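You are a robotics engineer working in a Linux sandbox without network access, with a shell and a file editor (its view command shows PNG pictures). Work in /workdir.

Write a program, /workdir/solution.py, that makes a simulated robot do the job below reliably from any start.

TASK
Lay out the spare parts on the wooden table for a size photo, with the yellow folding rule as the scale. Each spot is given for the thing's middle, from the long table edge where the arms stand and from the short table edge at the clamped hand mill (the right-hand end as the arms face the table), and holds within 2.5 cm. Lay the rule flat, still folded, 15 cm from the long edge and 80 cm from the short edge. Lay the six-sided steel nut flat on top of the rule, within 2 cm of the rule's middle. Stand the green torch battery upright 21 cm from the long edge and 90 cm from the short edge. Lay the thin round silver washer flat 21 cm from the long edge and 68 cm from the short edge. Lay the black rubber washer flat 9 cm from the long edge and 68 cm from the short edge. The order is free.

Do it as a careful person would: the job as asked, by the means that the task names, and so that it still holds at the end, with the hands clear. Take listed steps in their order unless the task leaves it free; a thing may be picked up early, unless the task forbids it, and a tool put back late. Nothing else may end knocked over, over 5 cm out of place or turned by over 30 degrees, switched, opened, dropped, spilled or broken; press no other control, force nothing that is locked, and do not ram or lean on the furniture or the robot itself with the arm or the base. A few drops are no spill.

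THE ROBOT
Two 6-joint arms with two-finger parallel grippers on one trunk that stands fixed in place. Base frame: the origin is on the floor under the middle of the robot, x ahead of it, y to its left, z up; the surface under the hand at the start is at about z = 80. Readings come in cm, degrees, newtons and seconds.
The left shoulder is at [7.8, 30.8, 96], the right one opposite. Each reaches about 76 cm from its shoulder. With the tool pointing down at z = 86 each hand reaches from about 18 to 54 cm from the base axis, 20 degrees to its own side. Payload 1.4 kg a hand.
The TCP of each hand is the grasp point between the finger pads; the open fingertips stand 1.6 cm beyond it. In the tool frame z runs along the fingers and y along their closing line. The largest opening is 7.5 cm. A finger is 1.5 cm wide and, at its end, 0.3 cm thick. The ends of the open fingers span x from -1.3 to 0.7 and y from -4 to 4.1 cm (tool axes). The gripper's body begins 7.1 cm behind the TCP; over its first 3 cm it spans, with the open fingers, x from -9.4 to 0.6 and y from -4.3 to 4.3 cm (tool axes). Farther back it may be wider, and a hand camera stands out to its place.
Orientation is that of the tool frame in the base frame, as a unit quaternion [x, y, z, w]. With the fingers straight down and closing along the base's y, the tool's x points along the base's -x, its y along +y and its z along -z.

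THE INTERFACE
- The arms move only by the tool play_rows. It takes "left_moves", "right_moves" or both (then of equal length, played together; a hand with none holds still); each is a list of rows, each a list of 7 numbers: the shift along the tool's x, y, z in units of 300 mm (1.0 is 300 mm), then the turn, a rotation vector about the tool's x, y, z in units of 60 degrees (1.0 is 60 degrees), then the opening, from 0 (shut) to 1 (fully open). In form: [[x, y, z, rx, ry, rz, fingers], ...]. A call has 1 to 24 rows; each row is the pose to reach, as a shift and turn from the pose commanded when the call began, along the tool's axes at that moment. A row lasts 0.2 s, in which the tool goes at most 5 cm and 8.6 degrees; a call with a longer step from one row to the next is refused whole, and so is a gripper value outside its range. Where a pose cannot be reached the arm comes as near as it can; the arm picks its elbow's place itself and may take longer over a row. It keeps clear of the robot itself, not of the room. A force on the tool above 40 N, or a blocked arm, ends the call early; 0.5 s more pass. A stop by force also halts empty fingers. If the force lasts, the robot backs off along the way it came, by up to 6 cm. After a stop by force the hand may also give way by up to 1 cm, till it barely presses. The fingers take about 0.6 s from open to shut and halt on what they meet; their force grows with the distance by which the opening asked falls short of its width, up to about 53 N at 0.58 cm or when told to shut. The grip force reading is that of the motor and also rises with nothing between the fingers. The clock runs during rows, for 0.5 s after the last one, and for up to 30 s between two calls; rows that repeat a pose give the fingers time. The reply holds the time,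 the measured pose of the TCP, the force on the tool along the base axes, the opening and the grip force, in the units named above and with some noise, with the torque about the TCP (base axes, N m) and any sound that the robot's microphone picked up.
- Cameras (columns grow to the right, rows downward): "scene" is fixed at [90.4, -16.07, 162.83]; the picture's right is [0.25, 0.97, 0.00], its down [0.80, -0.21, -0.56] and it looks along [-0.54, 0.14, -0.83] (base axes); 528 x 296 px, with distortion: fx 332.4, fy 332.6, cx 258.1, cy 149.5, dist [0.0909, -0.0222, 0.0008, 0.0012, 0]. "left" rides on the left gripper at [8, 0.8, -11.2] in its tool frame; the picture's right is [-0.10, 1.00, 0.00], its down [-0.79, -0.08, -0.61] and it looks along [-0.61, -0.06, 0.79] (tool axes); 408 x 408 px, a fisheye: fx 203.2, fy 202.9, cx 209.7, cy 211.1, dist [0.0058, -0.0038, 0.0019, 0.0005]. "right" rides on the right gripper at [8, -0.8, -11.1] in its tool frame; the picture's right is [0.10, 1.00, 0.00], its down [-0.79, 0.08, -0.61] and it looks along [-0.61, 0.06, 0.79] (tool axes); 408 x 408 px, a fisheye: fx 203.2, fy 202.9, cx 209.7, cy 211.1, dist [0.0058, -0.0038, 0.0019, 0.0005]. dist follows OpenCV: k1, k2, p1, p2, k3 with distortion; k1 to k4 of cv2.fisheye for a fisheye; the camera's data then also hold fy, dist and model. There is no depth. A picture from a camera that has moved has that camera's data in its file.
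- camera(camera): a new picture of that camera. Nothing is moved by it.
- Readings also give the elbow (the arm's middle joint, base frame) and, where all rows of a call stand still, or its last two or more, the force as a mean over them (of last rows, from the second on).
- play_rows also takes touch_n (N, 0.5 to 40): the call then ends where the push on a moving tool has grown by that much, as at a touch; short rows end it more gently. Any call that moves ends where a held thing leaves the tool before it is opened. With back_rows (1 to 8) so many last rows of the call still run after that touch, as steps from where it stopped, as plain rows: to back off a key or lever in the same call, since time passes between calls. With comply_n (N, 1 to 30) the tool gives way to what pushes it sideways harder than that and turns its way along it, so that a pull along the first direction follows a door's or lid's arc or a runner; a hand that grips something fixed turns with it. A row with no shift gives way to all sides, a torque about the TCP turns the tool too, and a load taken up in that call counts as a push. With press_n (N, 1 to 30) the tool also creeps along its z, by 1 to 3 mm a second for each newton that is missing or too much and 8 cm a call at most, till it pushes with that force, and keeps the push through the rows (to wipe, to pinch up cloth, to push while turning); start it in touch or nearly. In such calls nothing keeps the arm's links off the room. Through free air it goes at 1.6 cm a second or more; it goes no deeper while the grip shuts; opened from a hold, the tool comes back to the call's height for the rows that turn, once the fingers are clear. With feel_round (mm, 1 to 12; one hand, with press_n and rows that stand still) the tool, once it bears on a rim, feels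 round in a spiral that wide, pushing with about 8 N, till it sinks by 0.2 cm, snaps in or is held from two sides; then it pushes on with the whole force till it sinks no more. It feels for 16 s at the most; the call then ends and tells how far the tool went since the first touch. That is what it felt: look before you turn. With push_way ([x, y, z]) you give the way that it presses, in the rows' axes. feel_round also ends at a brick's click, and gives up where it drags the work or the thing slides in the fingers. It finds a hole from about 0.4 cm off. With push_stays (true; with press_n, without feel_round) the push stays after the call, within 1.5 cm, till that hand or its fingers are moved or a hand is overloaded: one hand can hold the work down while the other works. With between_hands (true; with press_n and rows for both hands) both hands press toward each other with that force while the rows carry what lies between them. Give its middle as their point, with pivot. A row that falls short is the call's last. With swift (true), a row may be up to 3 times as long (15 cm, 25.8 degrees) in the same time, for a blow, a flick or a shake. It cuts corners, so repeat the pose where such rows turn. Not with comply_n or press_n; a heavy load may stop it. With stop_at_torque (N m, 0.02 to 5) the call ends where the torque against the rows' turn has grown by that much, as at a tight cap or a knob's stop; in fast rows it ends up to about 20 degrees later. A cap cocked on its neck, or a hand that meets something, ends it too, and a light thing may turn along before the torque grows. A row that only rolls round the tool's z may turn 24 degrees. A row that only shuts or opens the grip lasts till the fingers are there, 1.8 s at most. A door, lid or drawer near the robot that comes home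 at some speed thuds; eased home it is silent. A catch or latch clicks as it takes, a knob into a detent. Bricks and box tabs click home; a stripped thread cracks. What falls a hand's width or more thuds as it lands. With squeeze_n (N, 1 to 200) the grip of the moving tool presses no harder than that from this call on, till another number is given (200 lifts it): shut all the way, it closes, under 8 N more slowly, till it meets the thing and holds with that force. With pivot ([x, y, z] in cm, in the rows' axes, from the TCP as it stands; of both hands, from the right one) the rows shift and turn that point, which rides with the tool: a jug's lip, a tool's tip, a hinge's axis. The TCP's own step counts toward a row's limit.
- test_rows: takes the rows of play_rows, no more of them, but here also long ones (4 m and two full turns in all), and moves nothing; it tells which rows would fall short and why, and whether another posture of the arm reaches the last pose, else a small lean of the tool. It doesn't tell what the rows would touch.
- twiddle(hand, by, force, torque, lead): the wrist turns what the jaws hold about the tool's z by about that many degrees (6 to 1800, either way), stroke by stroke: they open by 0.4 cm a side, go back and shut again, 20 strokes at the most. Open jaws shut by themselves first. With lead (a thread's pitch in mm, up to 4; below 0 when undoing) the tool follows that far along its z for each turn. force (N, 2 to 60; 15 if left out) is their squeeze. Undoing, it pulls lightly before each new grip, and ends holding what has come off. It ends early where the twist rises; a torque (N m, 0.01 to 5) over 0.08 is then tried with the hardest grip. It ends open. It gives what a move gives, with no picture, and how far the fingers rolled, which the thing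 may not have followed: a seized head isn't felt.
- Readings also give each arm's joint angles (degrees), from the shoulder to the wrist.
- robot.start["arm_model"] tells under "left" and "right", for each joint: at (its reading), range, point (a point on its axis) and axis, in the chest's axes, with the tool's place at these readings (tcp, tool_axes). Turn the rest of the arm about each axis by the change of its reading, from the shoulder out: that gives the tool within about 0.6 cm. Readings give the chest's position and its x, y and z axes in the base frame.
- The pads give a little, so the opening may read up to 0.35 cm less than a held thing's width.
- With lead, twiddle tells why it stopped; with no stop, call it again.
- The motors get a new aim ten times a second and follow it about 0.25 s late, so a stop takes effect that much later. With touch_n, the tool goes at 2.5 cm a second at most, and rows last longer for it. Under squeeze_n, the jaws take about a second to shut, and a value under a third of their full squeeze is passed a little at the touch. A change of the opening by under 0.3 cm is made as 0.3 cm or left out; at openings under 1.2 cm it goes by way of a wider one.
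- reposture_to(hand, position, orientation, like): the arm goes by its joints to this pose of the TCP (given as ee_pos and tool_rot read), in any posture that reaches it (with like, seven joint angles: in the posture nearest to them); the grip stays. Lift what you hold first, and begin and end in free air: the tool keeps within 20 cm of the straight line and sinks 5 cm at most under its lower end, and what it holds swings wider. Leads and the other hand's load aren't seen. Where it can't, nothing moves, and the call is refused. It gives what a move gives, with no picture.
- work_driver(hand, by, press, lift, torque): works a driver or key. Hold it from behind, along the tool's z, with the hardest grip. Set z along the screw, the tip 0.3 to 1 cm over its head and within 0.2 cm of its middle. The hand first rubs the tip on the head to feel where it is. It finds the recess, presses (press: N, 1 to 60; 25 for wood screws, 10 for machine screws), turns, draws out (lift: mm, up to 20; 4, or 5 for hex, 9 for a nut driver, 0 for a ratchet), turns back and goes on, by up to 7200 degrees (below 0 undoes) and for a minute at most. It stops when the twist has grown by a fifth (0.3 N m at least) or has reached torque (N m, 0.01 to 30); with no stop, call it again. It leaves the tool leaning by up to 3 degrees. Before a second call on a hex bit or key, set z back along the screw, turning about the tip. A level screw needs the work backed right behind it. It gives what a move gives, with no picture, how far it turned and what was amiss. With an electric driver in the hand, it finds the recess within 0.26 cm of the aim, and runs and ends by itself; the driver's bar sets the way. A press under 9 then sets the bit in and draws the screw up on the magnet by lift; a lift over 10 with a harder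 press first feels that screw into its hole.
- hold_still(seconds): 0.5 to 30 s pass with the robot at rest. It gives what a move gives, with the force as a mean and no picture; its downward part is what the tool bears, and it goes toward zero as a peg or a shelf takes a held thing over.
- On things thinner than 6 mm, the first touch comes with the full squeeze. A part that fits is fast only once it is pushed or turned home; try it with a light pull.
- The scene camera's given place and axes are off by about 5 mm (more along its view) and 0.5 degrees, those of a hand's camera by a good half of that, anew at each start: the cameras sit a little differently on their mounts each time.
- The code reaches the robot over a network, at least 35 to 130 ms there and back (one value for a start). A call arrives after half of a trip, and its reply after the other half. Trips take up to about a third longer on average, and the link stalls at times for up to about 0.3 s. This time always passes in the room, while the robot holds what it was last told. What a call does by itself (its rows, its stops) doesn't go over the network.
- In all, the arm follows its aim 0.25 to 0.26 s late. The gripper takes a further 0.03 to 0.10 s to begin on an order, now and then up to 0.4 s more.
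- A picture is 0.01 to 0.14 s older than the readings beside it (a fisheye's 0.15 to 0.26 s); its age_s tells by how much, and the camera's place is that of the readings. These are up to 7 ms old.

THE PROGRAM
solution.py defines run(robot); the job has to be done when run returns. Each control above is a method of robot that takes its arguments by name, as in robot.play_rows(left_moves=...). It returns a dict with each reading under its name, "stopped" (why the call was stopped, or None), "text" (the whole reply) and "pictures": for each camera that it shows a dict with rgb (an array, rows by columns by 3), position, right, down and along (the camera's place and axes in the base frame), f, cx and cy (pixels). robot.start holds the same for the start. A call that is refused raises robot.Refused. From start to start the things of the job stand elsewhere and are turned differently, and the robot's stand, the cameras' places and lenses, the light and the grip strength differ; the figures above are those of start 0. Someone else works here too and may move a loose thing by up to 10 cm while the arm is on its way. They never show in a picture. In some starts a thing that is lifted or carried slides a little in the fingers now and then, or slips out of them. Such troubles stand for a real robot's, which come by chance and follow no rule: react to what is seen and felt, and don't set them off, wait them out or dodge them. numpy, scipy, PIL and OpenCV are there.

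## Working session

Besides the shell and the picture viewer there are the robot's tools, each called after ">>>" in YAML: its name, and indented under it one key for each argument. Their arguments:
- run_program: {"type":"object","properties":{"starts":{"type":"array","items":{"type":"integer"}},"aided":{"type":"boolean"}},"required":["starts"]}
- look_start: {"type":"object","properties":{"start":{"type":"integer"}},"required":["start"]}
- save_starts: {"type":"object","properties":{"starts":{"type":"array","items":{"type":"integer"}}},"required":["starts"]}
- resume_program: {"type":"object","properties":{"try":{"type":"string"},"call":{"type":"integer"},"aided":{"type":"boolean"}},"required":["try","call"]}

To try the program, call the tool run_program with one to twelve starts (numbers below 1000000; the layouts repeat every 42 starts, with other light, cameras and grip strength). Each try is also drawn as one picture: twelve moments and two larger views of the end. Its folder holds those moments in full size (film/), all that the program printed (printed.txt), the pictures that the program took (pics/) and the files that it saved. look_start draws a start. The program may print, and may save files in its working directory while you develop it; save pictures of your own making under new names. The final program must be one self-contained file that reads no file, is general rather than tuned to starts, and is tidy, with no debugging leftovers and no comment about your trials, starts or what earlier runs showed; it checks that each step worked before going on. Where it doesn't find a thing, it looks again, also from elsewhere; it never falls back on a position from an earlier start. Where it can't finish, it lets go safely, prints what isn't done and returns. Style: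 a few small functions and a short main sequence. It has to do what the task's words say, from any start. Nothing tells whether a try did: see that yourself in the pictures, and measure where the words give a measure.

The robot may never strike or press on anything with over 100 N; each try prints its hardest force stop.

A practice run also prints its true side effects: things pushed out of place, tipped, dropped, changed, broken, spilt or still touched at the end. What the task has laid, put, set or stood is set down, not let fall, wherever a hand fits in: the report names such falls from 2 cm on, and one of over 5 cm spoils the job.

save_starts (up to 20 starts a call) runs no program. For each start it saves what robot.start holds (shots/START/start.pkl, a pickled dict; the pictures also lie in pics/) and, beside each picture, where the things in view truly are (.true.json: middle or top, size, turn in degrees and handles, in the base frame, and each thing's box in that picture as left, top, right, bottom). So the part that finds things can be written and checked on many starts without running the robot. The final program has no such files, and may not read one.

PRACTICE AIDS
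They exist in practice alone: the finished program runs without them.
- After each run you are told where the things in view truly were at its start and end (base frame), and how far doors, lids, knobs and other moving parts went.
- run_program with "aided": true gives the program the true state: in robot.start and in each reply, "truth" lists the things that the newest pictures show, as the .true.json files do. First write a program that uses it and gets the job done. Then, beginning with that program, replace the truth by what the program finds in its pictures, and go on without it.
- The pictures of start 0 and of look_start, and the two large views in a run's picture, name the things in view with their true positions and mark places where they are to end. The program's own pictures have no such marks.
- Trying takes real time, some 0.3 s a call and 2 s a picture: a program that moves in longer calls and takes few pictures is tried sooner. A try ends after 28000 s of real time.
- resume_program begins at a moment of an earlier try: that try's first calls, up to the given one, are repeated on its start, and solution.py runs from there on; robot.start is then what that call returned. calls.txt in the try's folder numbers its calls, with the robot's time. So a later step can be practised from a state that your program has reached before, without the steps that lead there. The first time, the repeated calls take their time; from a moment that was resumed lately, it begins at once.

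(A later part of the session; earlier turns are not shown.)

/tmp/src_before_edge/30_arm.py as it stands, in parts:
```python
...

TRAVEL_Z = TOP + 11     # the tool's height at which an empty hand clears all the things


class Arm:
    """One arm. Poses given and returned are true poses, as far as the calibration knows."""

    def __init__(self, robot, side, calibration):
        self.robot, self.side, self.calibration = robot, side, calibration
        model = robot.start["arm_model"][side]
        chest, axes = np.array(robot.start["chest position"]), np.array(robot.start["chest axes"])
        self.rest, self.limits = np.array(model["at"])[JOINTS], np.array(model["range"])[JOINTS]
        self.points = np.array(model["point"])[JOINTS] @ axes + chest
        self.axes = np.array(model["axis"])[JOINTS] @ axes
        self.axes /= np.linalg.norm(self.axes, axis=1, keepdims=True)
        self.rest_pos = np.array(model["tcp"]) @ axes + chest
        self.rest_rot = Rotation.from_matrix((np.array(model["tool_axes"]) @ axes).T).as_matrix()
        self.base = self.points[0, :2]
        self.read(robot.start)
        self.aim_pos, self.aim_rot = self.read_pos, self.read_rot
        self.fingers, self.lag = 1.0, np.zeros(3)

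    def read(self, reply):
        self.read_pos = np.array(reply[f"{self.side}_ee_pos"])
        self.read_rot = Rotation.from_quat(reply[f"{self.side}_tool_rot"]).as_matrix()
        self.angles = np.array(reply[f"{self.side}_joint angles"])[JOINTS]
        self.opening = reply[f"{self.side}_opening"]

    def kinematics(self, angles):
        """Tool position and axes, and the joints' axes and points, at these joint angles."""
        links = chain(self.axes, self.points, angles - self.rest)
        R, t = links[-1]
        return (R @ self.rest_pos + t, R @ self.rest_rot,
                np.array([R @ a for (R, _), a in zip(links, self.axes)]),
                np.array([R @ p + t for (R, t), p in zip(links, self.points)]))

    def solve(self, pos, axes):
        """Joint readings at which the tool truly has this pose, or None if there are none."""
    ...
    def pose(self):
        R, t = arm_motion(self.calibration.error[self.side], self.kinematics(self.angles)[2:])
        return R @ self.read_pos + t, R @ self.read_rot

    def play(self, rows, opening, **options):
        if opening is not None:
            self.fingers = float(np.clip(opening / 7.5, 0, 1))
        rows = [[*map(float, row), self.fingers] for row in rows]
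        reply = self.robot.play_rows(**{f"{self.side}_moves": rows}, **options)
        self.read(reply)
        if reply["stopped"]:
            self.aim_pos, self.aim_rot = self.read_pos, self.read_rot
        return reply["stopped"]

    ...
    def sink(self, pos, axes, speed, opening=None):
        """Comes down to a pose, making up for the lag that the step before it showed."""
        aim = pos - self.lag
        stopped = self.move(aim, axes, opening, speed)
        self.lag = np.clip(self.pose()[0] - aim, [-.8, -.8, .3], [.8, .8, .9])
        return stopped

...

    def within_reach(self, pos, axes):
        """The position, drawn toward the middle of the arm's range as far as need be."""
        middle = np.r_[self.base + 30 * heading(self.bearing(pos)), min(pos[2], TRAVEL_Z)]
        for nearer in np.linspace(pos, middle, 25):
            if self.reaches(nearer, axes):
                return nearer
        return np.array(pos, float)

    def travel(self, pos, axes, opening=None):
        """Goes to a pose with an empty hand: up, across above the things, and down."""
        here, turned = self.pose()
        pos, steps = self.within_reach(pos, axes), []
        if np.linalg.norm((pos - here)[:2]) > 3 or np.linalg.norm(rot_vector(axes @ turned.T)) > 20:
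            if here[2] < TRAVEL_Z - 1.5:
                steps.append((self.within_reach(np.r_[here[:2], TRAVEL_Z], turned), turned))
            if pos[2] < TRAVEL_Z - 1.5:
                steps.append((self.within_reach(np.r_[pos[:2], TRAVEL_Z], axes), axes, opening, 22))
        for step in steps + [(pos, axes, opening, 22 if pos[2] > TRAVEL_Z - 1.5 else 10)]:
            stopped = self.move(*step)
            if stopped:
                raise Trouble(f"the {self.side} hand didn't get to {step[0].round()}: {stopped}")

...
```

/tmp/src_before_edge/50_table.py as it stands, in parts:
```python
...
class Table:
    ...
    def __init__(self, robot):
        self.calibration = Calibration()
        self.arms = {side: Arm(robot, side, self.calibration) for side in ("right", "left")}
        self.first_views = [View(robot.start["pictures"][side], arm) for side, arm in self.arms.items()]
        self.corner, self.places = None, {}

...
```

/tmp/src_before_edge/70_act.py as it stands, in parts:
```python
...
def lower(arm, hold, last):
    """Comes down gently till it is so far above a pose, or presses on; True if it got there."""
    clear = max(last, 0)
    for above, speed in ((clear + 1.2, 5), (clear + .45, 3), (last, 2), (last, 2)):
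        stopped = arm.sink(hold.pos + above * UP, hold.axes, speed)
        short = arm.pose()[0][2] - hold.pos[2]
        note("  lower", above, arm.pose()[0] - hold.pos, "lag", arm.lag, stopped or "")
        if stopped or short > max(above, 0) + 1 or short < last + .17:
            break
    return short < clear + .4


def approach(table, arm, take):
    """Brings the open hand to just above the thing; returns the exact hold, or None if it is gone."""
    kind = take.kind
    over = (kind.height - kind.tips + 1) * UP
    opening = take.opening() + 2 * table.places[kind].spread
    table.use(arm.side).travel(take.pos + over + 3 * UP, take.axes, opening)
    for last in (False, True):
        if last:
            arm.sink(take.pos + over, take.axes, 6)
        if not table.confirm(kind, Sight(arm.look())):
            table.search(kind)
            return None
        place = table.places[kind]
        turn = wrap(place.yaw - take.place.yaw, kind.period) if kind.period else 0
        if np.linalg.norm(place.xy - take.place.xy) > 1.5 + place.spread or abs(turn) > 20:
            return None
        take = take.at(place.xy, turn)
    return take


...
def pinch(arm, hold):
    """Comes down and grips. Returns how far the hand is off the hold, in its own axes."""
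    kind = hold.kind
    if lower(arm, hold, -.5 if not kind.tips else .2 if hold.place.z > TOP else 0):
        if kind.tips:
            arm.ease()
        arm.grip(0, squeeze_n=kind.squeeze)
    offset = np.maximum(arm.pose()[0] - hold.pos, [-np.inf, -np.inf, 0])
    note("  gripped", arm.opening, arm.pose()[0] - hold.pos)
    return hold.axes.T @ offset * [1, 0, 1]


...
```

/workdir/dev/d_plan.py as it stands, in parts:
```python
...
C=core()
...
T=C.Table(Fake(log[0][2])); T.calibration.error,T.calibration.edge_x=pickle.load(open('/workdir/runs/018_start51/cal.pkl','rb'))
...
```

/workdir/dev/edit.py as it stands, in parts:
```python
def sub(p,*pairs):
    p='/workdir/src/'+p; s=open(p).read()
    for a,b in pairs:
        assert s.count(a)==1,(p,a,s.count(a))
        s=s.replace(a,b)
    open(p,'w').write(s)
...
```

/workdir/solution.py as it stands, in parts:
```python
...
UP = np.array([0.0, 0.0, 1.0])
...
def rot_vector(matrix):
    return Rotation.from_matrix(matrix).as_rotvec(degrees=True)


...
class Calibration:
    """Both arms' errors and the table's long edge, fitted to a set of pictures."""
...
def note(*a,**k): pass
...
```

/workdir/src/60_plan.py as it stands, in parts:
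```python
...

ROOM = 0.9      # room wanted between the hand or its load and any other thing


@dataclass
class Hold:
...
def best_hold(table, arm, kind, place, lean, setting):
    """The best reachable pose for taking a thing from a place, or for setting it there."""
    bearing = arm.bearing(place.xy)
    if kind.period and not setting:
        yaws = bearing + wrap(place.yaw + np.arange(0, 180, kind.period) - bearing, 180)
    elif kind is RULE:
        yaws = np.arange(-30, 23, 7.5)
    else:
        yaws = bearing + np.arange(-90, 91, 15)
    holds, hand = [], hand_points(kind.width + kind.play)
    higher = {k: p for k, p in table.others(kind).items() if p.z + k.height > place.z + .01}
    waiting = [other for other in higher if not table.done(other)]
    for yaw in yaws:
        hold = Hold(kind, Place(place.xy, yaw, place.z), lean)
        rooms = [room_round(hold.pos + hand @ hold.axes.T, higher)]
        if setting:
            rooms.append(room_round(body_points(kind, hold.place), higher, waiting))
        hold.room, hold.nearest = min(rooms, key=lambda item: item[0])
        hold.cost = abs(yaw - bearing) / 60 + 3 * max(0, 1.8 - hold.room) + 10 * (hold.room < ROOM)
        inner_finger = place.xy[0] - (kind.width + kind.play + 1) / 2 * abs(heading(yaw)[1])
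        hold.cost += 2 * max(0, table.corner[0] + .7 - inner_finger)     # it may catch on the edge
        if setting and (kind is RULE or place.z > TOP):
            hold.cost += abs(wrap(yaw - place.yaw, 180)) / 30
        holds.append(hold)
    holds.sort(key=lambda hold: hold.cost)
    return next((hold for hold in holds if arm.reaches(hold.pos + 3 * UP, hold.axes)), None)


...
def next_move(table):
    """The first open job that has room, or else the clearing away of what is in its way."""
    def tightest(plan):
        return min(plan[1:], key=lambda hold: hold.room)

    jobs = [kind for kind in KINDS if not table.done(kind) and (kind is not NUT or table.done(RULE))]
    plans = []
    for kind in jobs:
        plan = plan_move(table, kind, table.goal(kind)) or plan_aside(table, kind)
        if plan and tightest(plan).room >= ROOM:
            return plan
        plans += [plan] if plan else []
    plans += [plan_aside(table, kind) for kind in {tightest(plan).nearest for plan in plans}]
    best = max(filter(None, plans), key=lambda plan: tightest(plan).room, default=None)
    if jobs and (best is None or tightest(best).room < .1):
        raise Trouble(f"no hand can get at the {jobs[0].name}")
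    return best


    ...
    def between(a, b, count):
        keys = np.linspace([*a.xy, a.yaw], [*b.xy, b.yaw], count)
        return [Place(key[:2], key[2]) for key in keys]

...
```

```bash
cd /workdir; cat src/40_see.py; cat dev/events.py dev/d_plan.py dev/lib.py dev/edit.py
```

```text
# ---------------------------------------------------------------- seeing the things

@dataclass(frozen=True)
class Kind:
    """What a thing looks like, how it is handled and where it goes."""
    name: str
    colour: str             # the key of its mask in Sight.masks
    width: float            # across the fingers
    height: float
    spot: tuple             # from the long edge, from the short edge
    tips: float = 0.0       # height of the fingertips while they hold it
    squeeze: float = 20.0
    play: float = 1.5       # how much wider than it the fingers open
    length: float = 0.0     # of the straight part, if it is long
    hole: float = 0.0
    period: float = 0.0     # the turn from one even grip to the next; 0 if it is round


RULE = Kind("folding rule", "yellow", 1.6, 1.65, (15, 80), 0.0, 40, length=22.1, period=180)
NUT = Kind("steel nut", "grey", 1.75, 0.8, (15, 80), 0.3, 30, hole=0.7, period=30)
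BATTERY = Kind("battery", "green", 3.2, 6.1, (21, 90), 2.2, 40, play=2.2)
STEEL = Kind("silver washer", "grey", 2.4, 0.25, (21, 68), 0.0, 18, hole=0.95)
RUBBER = Kind("rubber washer", "grey", 1.8, 0.4, (9, 68), 0.0, 12, hole=0.7)
KINDS = (RUBBER, STEEL, RULE, BATTERY, NUT)
RINGS = (RUBBER, STEEL, NUT)
GREEN_BAND = (0.45, 3.6)                # where the battery is green
WOOD = np.array([200.0, 145.0, 100.0])  # pictures are balanced so that the table has this colour
FINGER = np.array([[.7, 0, 1.7], [.7, .4, 1.7], [-.9, 0, 1.7], [.7, 1.3, -3], [.7, 3, -7],
                   [.7, 0, -7], [-8, 0, -7], [-8, 3, -7]])


@dataclass
class Place:
    """Where a thing was seen: the middle of its underside, its turn, and how well it fitted."""
    xy: np.ndarray
    yaw: float = 0.0
    z: float = TOP
    score: float = 0.0
    spread: float = 0.0     # how far the rule's legs have fanned out


def off_axis(kind, place, points):
    """Level distance of points from a thing's middle, or from its middle line if it is long."""
    offset, along = np.asarray(points)[..., :2] - place.xy, heading(place.yaw)
    half = max(kind.length / 2 - .4, 0)
    return np.linalg.norm(offset - np.clip(offset @ along, -half, half)[..., None] * along, axis=-1)


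def polygon(corners, count):
    """Points along the sides of a polygon, short of its corners, and their outward normals."""
    share = np.linspace(.15, .85, count)[:, None]
    sides = [(a, b - a) for a, b in zip(corners, np.roll(corners, -1, 0))]
    return (np.concatenate([a + share * d for a, d in sides]),
            np.concatenate([[np.array([d[1], -d[0]]) / np.hypot(*d)] * count for _, d in sides]))


def footprint(kind, width):
    """A thing's outline from above at yaw 0, where two of the nut's flats face along y."""
    if kind.length:
        return polygon(np.array([[1, -1], [1, 1], [-1, 1], [-1, -1]]) * [kind.length, width] / 2, 9)
    if kind.period:
        return polygon(heading(np.arange(0, 360, 60)).T * width / np.sqrt(3), 4)
    normals = heading(np.arange(0, 360, 15)).T
    return normals * width / 2, normals


def edges_of(kind, place, eye):
    """Points on the thing's edges that show from the eye, and the edges' directions there."""
    turn, middle = rot([0, 0, place.yaw]), np.r_[place.xy, place.z]

    def rim(width, z):
        points, normals = (np.c_[a, np.zeros(len(a))] @ turn.T for a in footprint(kind, width))
        points = points + middle + z * UP
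        facing = np.sum(normals * (eye - points), 1) / np.linalg.norm(eye - points, axis=1)
        return points, np.cross(UP, normals), facing

    if kind is BATTERY:
        rims = [(p[f > .1], d[f > .1]) for p, d, f in (rim(kind.width, z) for z in GREEN_BAND)]
        aside = np.cross(UP, eye - middle)
        aside *= kind.width / 2 / np.linalg.norm(aside)
        heights = np.linspace(*GREEN_BAND, 9)[1:-1, None] * UP
        rims += [(middle + heights + s * aside, [UP] * len(heights)) for s in (-1, 1)]
    else:
        (top, along, facing), (foot, _, _) = rim(kind.width, kind.height), rim(kind.width, 0)
        if kind is RULE:
            rims = [(np.where(facing[:, None] > 0, foot, top), along)]
        else:
            rims = [(top, along), (foot[facing > .1][::2], along[facing > .1][::2]),
                    tuple(a[::2] for a in rim(kind.hole, kind.height)[:2])]
    return tuple(np.concatenate(part) for part in zip(*rims))


class Sight:
    """Finds the things in one picture."""

    def __init__(self, view):
        self.view, self.clear, self.ring_fits = view, self.clear_part(view), None
        self.brink = view.calibration.edge_x + .5       # from here on there surely is table
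        rgb = cv2.GaussianBlur(view.rgb.astype(np.float32), (0, 0), 0.6)
        wood = wood_mask(view.rgb) & self.clear
        gain = WOOD / np.median(rgb[wood], 0) if wood.sum() > 500 else np.ones(3)
        logs = np.log(rgb * gain + 12).astype(np.float32)
        r, g, b = np.moveaxis(logs, 2, 0)
        self.shade, self.warmth, self.lime = g - np.log(WOOD[1] + 12), r - b, 2 * g - r - b
        self.masks = {"yellow": (self.lime > .2) & (abs(r - g - .15) < .17) & (self.shade > -.8),
                      "green": (self.lime > .22) & (r - g < .1) & (g - b < .62) & (self.shade < -.5)}
        self.features = {"yellow": self.lime[..., None] / .55, "green": self.lime[..., None] / .4,
                         "grey": np.dstack([self.shade / .8, self.warmth / .4]).astype(np.float32)}

    @staticmethod
    def clear_part(view):
        """The part of the picture that is inside the lens's circle and not hidden by the hand."""
        def seen(points):
            local = (view.tcp0 + np.asarray(points) @ view.tool0.T - view.c0) @ view.R0
            return view.pixels(local).round().astype(np.int32)

        mask = np.zeros(view.rgb.shape[:2], np.uint8)
        cv2.circle(mask, tuple(view.middle.round().astype(int).tolist()), 228, 1, -1)
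        mask[275:] = 0
        for sign in (-1, 1):
            hull = cv2.convexHull(seen((FINGER + [0, view.opening / 2, 0]) * [1, sign, 1]))
            cv2.fillConvexPoly(mask, hull, 0)
        return cv2.erode(mask, np.ones((7, 7)), borderValue=0) > 0

    def sample(self, image, uv):
        flat = uv.reshape(-1, uv.shape[-2], 2).astype(np.float32)
        values = cv2.remap(image.astype(np.float32, copy=False), flat, None, cv2.INTER_LINEAR)
        return values.reshape(*uv.shape[:-1], -1)

    def shows(self, points):
        return self.sample(self.clear, self.view.project(np.atleast_2d(points)))[..., 0] > .5

    def scores(self, kind, place, shifts):
        """How well the thing's edges fit the picture at each of these shifts of a place."""
        points, along = edges_of(kind, place, self.view.c)
        tangent = self.view.project(points + .01 * along) - self.view.project(points)
        normal = tangent[:, ::-1] * [1, -1] / np.linalg.norm(tangent, axis=1, keepdims=True)
        uv = self.view.project(points + np.c_[shifts, np.zeros(len(shifts))][:, None])
        feature = self.features[kind.colour]
        step = self.sample(feature, uv + 1.3 * normal) - self.sample(feature, uv - 1.3 * normal)
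        clear = self.sample(self.clear, uv)[..., 0]
        strength = np.sqrt(np.linalg.norm(step, axis=-1) + .05) - np.sqrt(.05)
        return (strength * clear).sum(1) / np.maximum(clear.sum(1), .6 * len(points))

    def fit(self, kind, guess, reach=0.8):
        """The best-fitting place near a guess."""
        best = Place(np.array(guess.xy, float), guess.yaw, guess.z, -1.0)
        turns = {RULE: np.arange(-4, 4.1, 1), NUT: np.arange(-30, 30, 10)}.get(kind, [0])
        for step, count, scale in ((.1, int(reach / .1), 1), (.03, 4, .25)):
            ticks = np.arange(-count, count + 1) * step
            shifts = np.dstack(np.meshgrid(ticks, ticks)).reshape(-1, 2)
            around = best
            for turn in turns:
                trial = Place(around.xy, around.yaw + turn * scale, guess.z)
                scores = self.scores(kind, trial, shifts)
                if scores.max() > best.score:
                    best = Place(trial.xy + shifts[scores.argmax()], trial.yaw, guess.z, scores.max())
        return best

    def blobs(self, colour, z):
        """For each patch of this colour, its pixels cast onto the level z (x, y)."""
        labels = ndimage.label(self.masks[colour] & self.clear)[0]
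        for number, box in enumerate(ndimage.find_objects(labels), 1):
            cells = np.argwhere(labels[box] == number) + [box[0].start, box[1].start]
            rays = self.view.rays(cells[:, ::-1].astype(float)) @ self.view.R.T
            steep = rays[:, 2] < -.3
            if 12 <= len(cells) < 30000 and steep.mean() > .9:
                yield on_table(rays[steep], self.view.c, z)

    def around(self, image, place, radius, height):
        """The image's values on a level circle about a place, where it is seen over the table."""
        circle = place.xy + radius * heading(np.arange(0, 360, 15)).T
        points = np.c_[circle, np.full(len(circle), place.z + height)]
        counts = self.shows(points) & ((circle[:, 0] > self.brink) | (radius < 1))
        return self.sample(image, self.view.project(points))[counts]

    def spots(self, zone):
        """Middles of the small colourless spots that differ from the wood or rule round them."""
        cell, (x, y, z) = .15, self.view.c - TOP * UP
        xs, ys = (np.arange(v - 2.2 * z, v + 2.2 * z, cell) for v in (x, y))
        plan = self.view.plan(np.dstack([self.features["grey"], self.clear]), xs, ys, TOP + .5)
        face, fine = (cv2.GaussianBlur(plan, (0, 0), size / cell) for size in (.45, .2))
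        fine[xs < self.brink] = 0
        steps = (1.9 / cell * heading(np.arange(0, 360, 45)).T).round().astype(int)
        beside = np.array([np.roll(fine, step, (0, 1)) for step in steps])
        hidden = 9 * (beside[..., 2] < .5)
        odd = np.sort(np.linalg.norm((beside - face)[..., :2], axis=-1) + hidden, 0)[1]
        odd *= (face[..., 1] < 1.3) & (face[..., 2] > .8) & (np.sort(beside[..., 1] + hidden, 0)[1] > .6)
        odd[xs < self.brink + .2] = 0
        peaks = np.argwhere((odd > .4) & (odd == ndimage.maximum_filter(odd, int(2 / cell))))
        return [xy for xy in np.c_[xs[peaks[:, 0]], ys[peaks[:, 1]]] if zone(xy)]

    def ring_at(self, xy, z=TOP, known=False):
        """Fits the three rings near a point. A score over 0 says that it looks like that kind,
        lying flat; less is asked of its colours where a ring is known to be."""
        fits = {kind: self.fit(kind, Place(xy, 0, z), .7) for kind in RINGS}
        larger = (fits[STEEL].score - max(fits[RUBBER].score, fits[NUT].score)) / .08
        kind = STEEL if larger > 0 else max((RUBBER, NUT), key=lambda k: fits[k].score)
        best = fits[kind]
        hole, face, beside = (
            self.around(self.features["grey"], best, radius, kind.height * share) for radius, share
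            in ((.1, 1), ((kind.width + kind.hole) / 4, 1), (kind.width / 2 + .7, .5)))
        if min(len(hole), len(face)) < 12 or len(beside) < 10:
            return None
        shade, warmth = tone = np.median(face, 0)
        pierced = (np.linalg.norm(hole.mean(0) - tone) - .05) / .4
        stands_out = (np.percentile(np.linalg.norm(beside - tone, axis=1), 20) - .6) / .3
        on_wood = (np.percentile(beside[:, 1], 10) - .65) / .3
        ring = min((best.score - .5) / .15, (1.5 - warmth) / .4, pierced, stands_out, on_wood)
        metal = max((shade + .45) / .25, (fits[NUT].score - fits[RUBBER].score + .035) / .06)
        note(keep=(self, ((best.score - .5) / .15, (1.5 - warmth) / .4, pierced, stands_out, on_wood, larger, (shade + .45) / .25, (fits[NUT].score - fits[RUBBER].score + .035) / .06)))
        likely = {STEEL: larger, RUBBER: min(-larger, known - metal),
                  NUT: min(-larger, known + metal, pierced - known)}
        return {k: replace(fits[k], score=np.clip(min(ring + .6 * known, likely[k]), -2, 2))
                for k in RINGS}

    def rings(self, zone, rule):
        """The fits of ring_at for each spot, whether on the table or on the rule."""
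        if self.ring_fits is None:
            self.ring_fits = []
            for xy in self.spots(zone):
                high = on_table(np.r_[xy, TOP + .5] - self.view.c, self.view.c, TOP + RULE.height + .7)
                on_rule = rule is not None and self.off_rule(high, rule) < .9
                self.ring_fits.append(self.ring_at(high, TOP + RULE.height) if on_rule else self.ring_at(xy))
        return [fits for fits in self.ring_fits if fits]

    def off_rule(self, xy, rule):
        """A point's distance from the rule's middle line, as this picture shows the rule."""
        if off_axis(RULE, rule, xy) < 3:
            fit = self.fit(RULE, rule, 1.2)
            rule = fit if fit.score > .3 else rule
        return off_axis(RULE, rule, xy)

    def spread(self, rule):
        """By how much the yellow is wider than a folded rule would look here; 0 if hardly."""
        along, across = (np.r_[heading(rule.yaw + turn), 0] for turn in (0, 90))
        middles = np.r_[rule.xy, TOP + RULE.height / 2] + np.arange(-10, 10, .2)[:, None] * along
        offsets = np.arange(-6, 6, .05)
        uv = self.view.project(middles[:, None] + offsets[:, None] * across)
        labels = ndimage.label(self.sample(self.masks["yellow"], uv)[..., 0] > .5)[0]
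        yellow = np.isin(labels, labels[:, abs(offsets) < .3]) & (labels > 0)
        clear = (self.sample(self.clear, uv)[:, abs(offsets) < 2, 0] > .5).all(1)
        rays = self.view.c - middles
        folded = RULE.width + RULE.height * abs(rays @ across) / rays[:, 2]
        excess = [np.ptp(offsets[row]) - width for row, width, middle, shown
                  in zip(yellow, folded, middles, clear)
                  if shown and row.any() and self.sharpness(middle[:2]) > .02]
        return np.sort(excess)[-12] if np.sum(np.array(excess) > .7) >= 12 else 0.0

    def rule_through(self, points, last):
        """The rule of which these yellow points are a part, or None. The hand or the nut may hide
        some of it; if both its ends are hidden, they are taken to be where they last were."""
        middle = points.mean(0)
        axes = np.linalg.eigh(np.cov(points.T))[1]
        width, length = np.ptp(np.percentile((points - middle) @ axes, [.5, 99.5], 0), axis=0)
        if not (width < .6 * length and 5 < length < RULE.length + 5):
            return None
        line = middle + np.arange(-28, 28, .1)[:, None] * axes[:, 1]
        band = line[:, None] + np.linspace(-.4, .4, 21)[:, None] * width * axes[:, 0]
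        uv = self.view.project(np.dstack([band, np.full(band.shape[:2], TOP + 1)]))
        yellow = (self.sample(self.masks["yellow"] & self.clear, uv)[..., 0] > .5).any(1)
        bare = (self.sample(self.clear, uv)[..., 0] > .5).all(1) & ~yellow
        covered, missing = (ndimage.uniform_filter1d(a * 1.0, int(RULE.length * 10)) for a in (yellow, bare))
        i = np.argmax(covered - missing - 1e-3 * np.linalg.norm(line - (last.xy if last else middle), axis=1))
        rough = Place(line[i], np.degrees(np.arctan2(axes[1, 1], axes[0, 1])))
        rule = self.fit(RULE, rough, 1.2)
        score = min((rule.score - .35) / .15, (covered[i] - .35) / .1, (.3 - missing[i]) / .1)
        rough.spread = self.spread(rough)
        if rough.spread > 2.5 and last and np.linalg.norm(rough.xy - last.xy) < 8:
            return replace(rough, score=min(.5, (covered[i] - .6) / .1))
        return replace(rule, score=score, spread=self.spread(rule))

    def rules(self, zone, last):
        parts = [points for points in self.blobs("yellow", TOP + 1) if zone(points.mean(0))]
        return filter(None, (self.rule_through(points, last) for points in parts))

    def batteries(self, zone):
        for points in self.blobs("green", TOP + np.mean(GREEN_BAND)):
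            middle = points.mean(0)
            away = (middle - self.view.c[:2]) / np.linalg.norm(middle - self.view.c[:2])
            if zone(middle) and 1 < np.linalg.norm(points - middle, axis=1).max() < 6:
                battery = self.fit(BATTERY, Place(middle + 1.2 * away), 1.2)
                yield replace(battery, score=(battery.score - .25) / .15)

    def candidates(self, kind, zone, rule=None):
        """Places in the zone at which this kind may be; a score over 0 says that it looks so."""
        def near(xy):
            return zone(xy) and self.sharpness(xy) > .012

        if kind in RINGS:
            return [fits[kind] for fits in self.rings(near, rule)]
        return list(self.rules(near, rule) if kind is RULE else self.batteries(near))

    def sharpness(self, xy):
        """Radians of view per centimetre of table, in the worse direction."""
        height = self.view.c[2] - TOP
        return height / (np.sum((xy - self.view.c[:2]) ** 2) + height ** 2)
"""per run: true final errors, slides / losses in the hand, things that moved by themselves"""
import sys,glob,pickle,numpy as np
from scipy.spatial.transform import Rotation as R
np.set_printoptions(suppress=True,precision=1,linewidth=200)
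N={'folding rule':(15,80),'torch battery':(21,90),'steel washer':(21,68),'tap washer':(9,68),'large nut':None}
for d in sorted(sum([glob.glob(f'/workdir/runs/{a}*') for a in sys.argv[1:]],[]),key=lambda d:(d.split('_')[0],int(d.split('start')[-1]))):
    log=pickle.load(open(d+'/log.pkl','rb')); ev=[]; last={}; held=None; allt={}
    for i,(n,kw,r) in enumerate(log):
        T={t['name']:t for t in r.get('truth',[])}; allt.update(T)
        if n=='play_rows':
            s='left' if 'left_moves' in kw else 'right'; f=kw[s+'_moves'][-1][6]
            p=np.array(r[s+'_ee_pos']); Q=R.from_quat(r[s+'_tool_rot']).as_matrix()
            if r.get('stopped'): ev.append(f"{i}:STOP {r['stopped'].split(':')[1][:28]}")
            if f==0:
                near=min((k for k in N if k in T),key=lambda k:np.linalg.norm(np.array(T[k]['centre'])[:2]-p[:2]),default=None)
                if held is None and 'squeeze_n' in kw and near:
                    held=(near,Q.T@(np.array(T[near]['centre'])-p))
                    if r[s+'_opening']<1: ev.append(f'{i}:MISS {near}')
                elif held and held[0] in T:
                    now=Q.T@(np.array(T[held[0]]['centre'])-p); dd=now-held[1]
                    if np.linalg.norm(dd)>.75: ev.append(f"{i}:slide {held[0]} {dd} tilt {T[held[0]]['tilt']} open {r[s+'_opening']}"); held=(held[0],now)
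            elif held: last.pop(held[0],None); held=None; T={}
        for k in N:
            if k in T:
                c=np.array(T[k]['centre'])
                if k in last and not(held and held[0]==k) and np.linalg.norm(c-last[k])>.9: ev.append(f"{i}:moved {k} {c-last[k]} tilt {T[k]['tilt']}")
                last[k]=c
    tb=allt['work table']['centre']; corner=np.array([tb[0]-42.5,tb[1]-80])
    err={k:np.linalg.norm(np.array(allt[k]['centre'][:2])-(corner+g if g else np.array(allt['folding rule']['centre'][:2]))) for k,g in N.items()}
    fan=max(abs(t['now']) for k,t in allt.items() if 'rule leg' in k)
    ok=max(err.values())<2 and fan<3 and allt['large nut']['centre'][2]>81.9 and all(allt[k]['tilt']<4 for k in N)
    print(d.split('/')[-1],len(log),'OK ' if ok else 'BAD',np.array(list(err.values())),'fan',fan,'|',' | '.join(ev))
from lib import *
C=core()
log=pickle.load(open('/workdir/runs/018_start51/log.pkl','rb'))
T=C.Table(Fake(log[0][2])); T.calibration.error,T.calibration.edge_x=pickle.load(open('/workdir/runs/018_start51/cal.pkl','rb'))
T.corner=np.array([35.2,-78.]); P=lambda x,y,yaw=0:C.Place(np.array([x,y]),yaw)
T.places={C.RULE:P(50.43,1.79,157),C.NUT:P(51.87,3.78,92),C.BATTERY:P(55.9,12.1),C.STEEL:P(56.4,-10),C.RUBBER:P(44.8,-9.9)}
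for arm in T.arms.values():
    for lean in range(0,44,4):
        h=C.best_hold(T,arm,C.NUT,T.places[C.NUT],lean,False)
        print(arm.side,lean,round(arm.bearing(T.places[C.NUT].xy)),h and (round(h.place.yaw),round(h.room,2),h.nearest.name))
import glob,pickle,types,sys,os
import numpy as np
def core():
    m=types.ModuleType('core'); sys.modules['core']=m
    src=''.join(open(f).read() for f in sorted(glob.glob('/workdir/src/*.py')))
    open('/tmp/core.py','w').write(src)
    m.note=lambda *a,keep=None:keep and setattr(keep[0],'debug',keep[1])
    exec(compile(src,'/tmp/core.py','exec'),m.__dict__); return m
np.set_printoptions(suppress=True,precision=2,linewidth=200)
class Fake:
    def __init__(s,start): s.start=start
def replay(C,run,refit=False):
    """views of a recorded run, calibrated (cached)"""
    log=pickle.load(open(f'/workdir/runs/{run}/log.pkl','rb')); st=log[0][2]
    cal=C.Calibration(); arms={s:C.Arm(Fake(st),s,cal) for s in ('left','right')}
    V=[C.View(st['pictures'][s],a) for s,a in arms.items()]
    for v in V: v.truth={t['name']:t for t in st.get('truth',[])}; v.call=0
    for i,(n,kw,r) in enumerate(log[1:],1):
        if n=='camera':
            s=kw['camera']
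            if s=='scene': continue
            v=C.View(r['pictures'][s],arms[s]); v.truth={t['name']:t for t in r.get('truth',[])}; v.call=i; V.append(v)
        elif 'left_ee_pos' in r:
            for a in arms.values(): a.read(r)
    f=f'/workdir/runs/{run}/cal.pkl'
    if os.path.exists(f) and not refit: cal.error,cal.edge_x=pickle.load(open(f,'rb'))
    else:
        cal.edge_x=np.mean([np.median(C.straight(C.edge_points(v,0,np.arange(20,52,.05),v.c[1]+np.arange(-24,25,3.)),0)[:,0]) for v in V[:2]])
        cal.fit(V[:14]); pickle.dump((cal.error,cal.edge_x),open(f,'wb'))
    for v in V: cal.correct(v)
    return cal,V,log
def gtviews(C,run,side):
    st,S=pickle.load(open(f'/workdir/dev/gt_{run}_{side}.pkl','rb')); arm=C.Arm(Fake(st),side,C.Calibration()); V=[]
    for s in S:
        arm.read(s['r']); v=C.View(s['pic'],arm); v.R,v.c=s['R'],s['c']; v.truth={t['name']:t for t in st['truth']}; V.append(v)
    return V
NAMES={'STEEL':'steel washer','RUBBER':'tap washer','NUT':'large nut','RULE':'folding rule','BATTERY':'torch battery'}
def dataset(C,pats):
    for d in sorted(sum([glob.glob(f'/workdir/runs/{a}*') for a in pats],[])):
        if not os.path.exists(d+'/cal.pkl'): continue
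        run=d.split('/')[-1]; cal,V,log=replay(C,run)
        tb=[t for t in log[0][2]['truth'] if t['name']=='work table'][0]['centre']
        known={}
        for v in V:
            v.run=run; v.corner=np.array([tb[0]-42.5,tb[1]-80]); v.edge_x=cal.edge_x
            known.update(v.truth); v.known=dict(known)
        for v in V[::-1]:
            for k,t in known.items(): v.known.setdefault(k,t)
            known.update(v.truth)
            
        yield from V
def sub(p,*pairs):
    p='/workdir/src/'+p; s=open(p).read()
    for a,b in pairs:
        assert s.count(a)==1,(p,a,s.count(a))
        s=s.replace(a,b)
    open(p,'w').write(s)
def between(p,a,b,new):
    p='/workdir/src/'+p; s=open(p).read()
    i=s.index(a); j=s.index(b,i) if b else len(s)
    open(p,'w').write(s[:i]+new+s[j:])
```

```bash
cd /workdir; cat runs/019*/printed.txt | tail -20; cat runs/018_start51/notes.txt | tail -60; cat dev/cmd_.py
```

```text
C 0 rms [0.09 0.06 0.16] max [0.19 0.11 0.26]
C ease rms [0.08 0.07 0.17] max [0.15 0.15 0.25]
C grip rms [0.08 0.06 0.17] max [0.15 0.12 0.25]
force: [4.5, 2.3, 2.7]
right_torque: [-0.1, 0.02, -0.06]
right_opening: 1.81
right_finger_force: 0.2
right_joint angles: [0.3, 3.4, 0.0, 97.0, 80.0, 90.6, 0.3]
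right_elbow: [9.49, -29.99, 122.39]
chest position: [0.0, -0.0, 96.0]
chest axes: [[1.0, -0.0001, 0.0], [0.0001, 1.0, 0.0], [0.0, 0.0, 1.0]]
A 0 rms [0.07 0.05 0.38] max [0.12 0.11 0.74]
A ease rms [0.1  0.08 0.43] max [0.2  0.15 0.87]
A grip rms [0.13 0.08 0.51] max [0.23 0.14 0.89]
B 0 rms [0.15 0.07 0.26] max [0.39 0.13 0.54]
B ease rms [0.14 0.1  0.25] max [0.38 0.2  0.51]
B grip rms [0.14 0.08 0.29] max [0.38 0.14 0.57]
C 0 rms [0.08 0.05 0.15] max [0.12 0.12 0.25]
C ease rms [0.12 0.09 0.18] max [0.27 0.18 0.32]
C grip rms [0.12 0.08 0.15] max [0.28 0.18 0.31]
TRANSFER 90 folding rule left take [50.06 18.08] -30 lean 12 8.6 put [50.17  1.82] -22 6.7
confirm 95 folding rule [(array([49.86, 17.99]), 150, 2.3, 0.0)] 
confirm 98 folding rule [(array([49.88, 18.  ]), 150, 2.27, 0.0)] 
  lower 1.2 [0.1  0.05 1.07] lag [0.29 0.11 0.54] 
  lower 0.45 [-0.    0.02  0.42] lag [0.29 0.13 0.51] 
  lower -0.5 [0.1  0.01 0.15] lag [0.38 0.14 0.9 ] 
  lower -0.5 [ 0.1  -0.    0.14] lag [0.48 0.14 0.9 ] 
  gripped 1.56 [ 0.02 -0.26  0.09]
  lifted 2.4 3 0.0 stopped in row 4 (left hand): the held thing left the tool; the commanded pose is now the measured one
confirm 109 folding rule [(array([49.62, 17.65]), 152, 1.7, 0.0)] 
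TRANSFER 110 folding rule left take [49.62 17.65] -28 lean 12 9.0 put [50.17  1.82] -22 6.7
confirm 112 folding rule [(array([49.56, 17.47]), 152, 1.79, 0.0)] 
confirm 115 folding rule [(array([49.62, 17.58]), 151, 1.94, 0.0)] 
  lower 1.2 [-0.   -0.04  1.1 ] lag [0.33 0.05 0.72] 
  lower 0.45 [ 0.07 -0.02  0.54] lag [0.39 0.04 0.81] 
  lower -0.5 [ 0.03 -0.03  0.12] lag [0.43 0.   0.9 ] 
  lower -0.5 [0.05 0.05 0.14] lag [0.48 0.06 0.9 ] 
  gripped 1.56 [ 0.05 -0.18  0.12]
  lifted 2.4 2 1.56 
  carried 2.4 1.56 [ 0.01 -0.01  0.34] 
  carried 2.4 1.56 [0.02 0.08 0.33] 
  lower 1.2 [ 0.18 -0.05  1.48] lag [ 0.18 -0.05  0.68] 
  lower 0.45 [-0.02  0.07  0.23] lag [0.16 0.02 0.46] 
  lower 0 [-0.07  0.09  0.15] lag [0.09 0.11 0.61] 
confirm 131 folding rule [(array([50.26,  1.75]), 157, 1.7, 0.0)] 
TRANSFER 132 battery left take [44.64 36.12] 9 lean 18 9.0 put [56.17 11.82] -20 5.9
confirm 135 battery [(array([44.66, 35.83]), 0, 0.84, 0.0)] 
confirm 138 battery [(array([44.66, 35.64]), 0, 1.25, 0.0)] 
  lower 1.2 [ 0.03 -0.03  1.19] lag [0.22 0.15 0.52] 
  lower 0.45 [ 0.04 -0.02  0.45] lag [0.26 0.13 0.51] 
  lower 0 [-0.01  0.    0.11] lag [0.25 0.13 0.62] 
  gripped 3.1 [-0.11  0.03 -0.08]
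  lifted 1.5 4 3.1 
  carried 1.5 3.1 [-0.12  0.13 -0.02] 
  carried 1.5 3.1 [-0.23  0.18 -0.02] 
  carried 1.5 3.1 [-0.07  0.35 -0.1 ] 
  carried 1.5 3.1 [0.1  0.21 0.22] 
  lower 1.2 [0.07 0.18 1.  ] lag [0.07 0.18 0.3 ] 
  lower 0.45 [-0.08  0.17  0.14] lag [-0.02  0.35  0.3 ] 
confirm 155 battery [(array([56.21, 12.09]), 0, 1.29, 0.0)] 
TRANSFER 156 steel nut right take [ 44.4 -19.2] 25 lean 24 4.7 put [50.26  1.75] 6 5.0
confirm 160 steel nut [(array([ 44.37, -19.17]), -8, 1.69, 0.0)] [ 1.8   4.02  4.19  2.25  1.09 -2.68  4.94  0.17]
confirm 163 steel nut [(array([ 44.37, -19.24]), -5, 2.0, 0.0)] [ 2.33  3.83  6.35  2.38  1.45 -2.97  4.87  0.58]
  lower 1.2 [-0.14 -0.02  0.72] lag [0.45 0.22 0.3 ] 
  lower 0.45 [0.12 0.1  0.65] lag [0.57 0.32 0.5 ] 
  lower 0 [ 0.06 -0.01 -0.12] lag [0.64 0.3  0.37] 
  gripped 1.6 [ 0.62  0.29 -0.18]
  lifted 1.9 3 1.6 
  carried 1.9 1.6 [ 0.29 -0.04  0.06] 
  carried 3.2 1.6 [ 0.51 -0.27  0.02] 
  carried 3.2 1.6 [0.65 0.08 0.35] 
confirm 174 folding rule [(array([50.31,  1.97]), 157, 1.31, 0.0)] 
  lower 1.4 [0.61 0.25 1.24] lag [0.61 0.25 0.3 ] 
  lower 0.65 [ 0.22 -0.01  0.07] lag [0.8  0.24 0.3 ] 
confirm 181 folding rule [(array([50.43,  1.79]), 157, 1.49, 0.0)] 
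confirm 181 steel nut [(array([50.15,  2.69]), 20, -1.2, 0.0)] [-0.03  1.87  2.39 -1.21 -1.8  -0.99  1.92  2.28]
SEARCH steel nut [50.31  1.97]
  pick steel nut [(-1.2, 2, 69.0, 11.0), (-2.5, 1, 73.0, -3.0), (-2.5, 1, 72.0, 23.0)]
  pick steel nut [(2.2, 3, 51.0, 4.0), (-1.4, 3, 69.0, 11.0), (-1.8, 1, 70.0, 15.0)]
  found [51.87  3.78] 80.0 3
"""cmd.py RUN A B: commanded vs read"""
import sys,pickle,numpy as np
from scipy.spatial.transform import Rotation as R
np.set_printoptions(suppress=True,precision=2,linewidth=220)
def commands(log):
    st=log[0][2]; aim={s:[np.array(st[s+'_ee_pos']),R.from_quat(st[s+'_tool_rot'])] for s in ('left','right')}; s='right'
    for i,(n,kw,r) in enumerate(log):
        if n=='play_rows':
            s='left' if 'left_moves' in kw else 'right'; m=np.array(kw[s+'_moves'][-1]); p,q=aim[s]
            aim[s]=[p+q.apply(m[:3]*30),q*R.from_rotvec(m[3:6]*60,degrees=True)]
            if r['stopped']: aim[s]=[np.array(r[s+'_ee_pos']),R.from_quat(r[s+'_tool_rot'])]
        if n in('play_rows','hold_still'): yield i,n,s,kw,r,aim[s][0],aim[s][1]
if __name__=='__main__':
    log=pickle.load(open(f'/workdir/runs/{sys.argv[1]}/log.pkl','rb'))
    for i,n,s,kw,r,p,q in commands(log):
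        if int(sys.argv[2])<=i<=int(sys.argv[3]):
            print(i,n[:4],r['clock'],len(kw.get(s+'_moves',[])),'cmd',p,'lag',r[s+'_ee_pos']-p,'rot',(R.from_quat(r[s+'_tool_rot'])*q.inv()).as_rotvec(degrees=True).round(1),'F',r[s+'_wrist_force'],r[s+'_opening'],np.array(r[s+'_joint angles'])[[1,3,4]])
```

```bash
cd /workdir; cp -r src dev/src_018; cd dev; cat > e1.py <<'EOF'
from edit import *
sub('30_arm.py',
('''clears all the things
''','''clears all the things
FRICTION = np.array([.2, .65, .6, .3, .2, .25])     # by how much each joint trails its aim
'''),
('''    def __init__(self, robot, side, calibration):
        self.robot, self.side, self.calibration = robot, side, calibration
''','''    def __init__(self, robot, side, calibration, both):
        self.robot, self.side, self.calibration, self.both = robot, side, calibration, both
'''),
('''        self.aim_pos, self.aim_rot = self.read_pos, self.read_rot
        self.fingers, self.lag = 1.0, np.zeros(3)
''','''        self.aim_pos, self.aim_rot = self.read_pos, self.read_rot
        self.fingers, self.anchored = 1.0, False
'''))
between('30_arm.py','    def play(self','    def within_reach','''    def play(self, rows, opening=None, **options):
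        """Plays rows; returns why it was stopped, or None. A stop resets both arms' aims."""
        if opening is not None:
            self.fingers = float(np.clip(opening / 7.5, 0, 1))
        rows = [[*map(float, row), self.fingers] for row in rows]
        reply = self.robot.play_rows(**{f"{self.side}_moves": rows}, **options)
        for arm in self.both.values():
            arm.read(reply)
            if reply["stopped"]:
                arm.aim_pos, arm.aim_rot, arm.anchored = arm.read_pos, arm.read_rot, False
        return reply["stopped"]

    def anchor(self):
        """Rows count from the commanded pose, which can't be read: this sets it to a known one."""
        self.aim_pos, self.aim_rot, self.anchored = self.read_pos, self.read_rot, True
        self.read(self.robot.reposture_to(
            hand=self.side, position=self.aim_pos.tolist(), like=np.insert(self.angles, 2, 0).tolist(),
            orientation=Rotation.from_matrix(self.aim_rot).as_quat().tolist()))

    def glide(self, start, end, speed, opening=None):
        """Takes the aim along a straight line between two poses, as the readings have them."""
        first, last = (np.r_[self.aim_rot.T @ (pos - self.aim_pos), rot_vector(self.aim_rot.T @ axes)]
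                       for pos, axes in (start, end))
        shift, turn = np.linalg.norm((last - first).reshape(2, 3), axis=1)
        count = int(np.clip(max(shift / (.2 * speed), turn / 7) + 2, 3, 24))
        rows = np.linspace(first, last, count) / np.repeat([30, 60], 3)
        before, (self.aim_pos, self.aim_rot) = (self.aim_pos, self.aim_rot), end
        try:
            return self.play(rows, opening)
        except self.robot.Refused as refusal:
            self.aim_pos, self.aim_rot = before
            return str(refusal)

    def move(self, pos, axes, opening=None, speed=15.0):
        """Goes straight to a pose, each joint's aim leading it by what its friction holds back."""
        angles = self.solve(np.asarray(pos, float), axes)
        if angles is None:
            return "out of reach"
        lead = FRICTION * np.clip((angles - self.angles) / .4, -1, 1)
        start, end = (self.kinematics(at + lead)[:2] for at in (self.angles, angles))
        return self.glide(start, end, speed, opening)

    def grip(self, opening, **options):
        self.play(np.zeros((2, 6)), opening, **options)

    def ease(self):
        """Aims at where the hand is, so that it neither presses nor creeps any farther."""
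        self.glide((self.aim_pos, self.aim_rot), (self.read_pos, self.read_rot), 15)

    def rise(self, z):
        pos, axes = self.pose()
        return self.move(self.within_reach(np.r_[pos[:2], max(z, pos[2])], axes), axes, speed=6)

''')
sub('30_arm.py',
('''            stopped = self.move(*step)
''','''            if not self.anchored and self.pose()[0][2] > TRAVEL_Z - 1.5:
                self.anchor()
            stopped = self.move(*step)
'''))
sub('50_table.py',
('''        self.calibration = Calibration()
        self.arms = {side: Arm(robot, side, self.calibration) for side in ("right", "left")}
''','''        self.calibration, self.arms = Calibration(), {}
        for side in ("right", "left"):
            self.arms[side] = Arm(robot, side, self.calibration, self.arms)
'''))
sub('70_act.py',
('''((clear + 1.2, 5), (clear + .45, 3), (last, 2), (last, 2)):
        stopped = arm.sink(hold.pos + above * UP, hold.axes, speed)
''','''((clear + 1.2, 5), (clear + .45, 1.5), (last, 1.5), (last, 1.5)):
        stopped = arm.move(hold.pos + above * UP, hold.axes, speed=speed)
'''),
('''"lag", arm.lag, ''',''),
('arm.sink(take.pos + over, take.axes, 6)','arm.move(take.pos + over, take.axes, speed=4)'),
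('lower(arm, hold, -.5 if','lower(arm, hold, -.8 if'),
('[-np.inf, -np.inf, 0])','[-np.inf, -np.inf, -kind.tips])'),
('''    arm.ease()
    arm.grip(opening)
''','''    arm.ease()
    arm.grip(opening)
    note("  let go", arm.pose()[0] - hold.pos)
'''))
sub('60_plan.py',
('''        hold.cost = abs(yaw - bearing) / 60 + 3 * max(0, 1.8 - hold.room) + 10 * (hold.room < ROOM)
''','''        hold.cost = abs(yaw - bearing) / 60 + np.interp(hold.room, *CRAMPED)
'''),
('''any other thing
''','''any other thing
CRAMPED = [-2, ROOM - .01, ROOM, 1.8], [90, 13, 3, 0]    # room, and what so little of it costs
'''),
('tightest(best).room < .1','tightest(best).room < -.1'))
EOF
python3 e1.py; sed -i 's/C.Arm(Fake(st),s,cal)/C.Arm(Fake(st),s,cal,{})/; s/C.Arm(Fake(st),side,C.Calibration())/C.Arm(Fake(st),side,C.Calibration(),{})/' lib.py
cat >> d_plan.py <<'EOF'
for yaw in range(0,30,5):
    T.places[C.NUT]=P(51.87,3.78,yaw)
    try:
        a,t,p=C.next_move(T); print(yaw,a.side,t.kind.name,t.lean,round(t.place.yaw),round(t.room,2),round(p.room,2))
    except C.Trouble as e: print(yaw,e)
EOF
python3 d_plan.py | tail -7; sh build.sh; cd ..; python3 -m py_compile solution.py
```

```text
left 40 -30 (-88, np.float64(-0.29), 'folding rule')
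0 right steel nut 28 60 0.44 5.47
5 right steel nut 28 65 0.44 5.47
10 right steel nut 28 70 0.44 5.47
15 right steel nut 32 75 0.37 6.19
20 right steel nut 32 80 0.37 6.19
25 right steel nut 28 55 0.44 5.47
```

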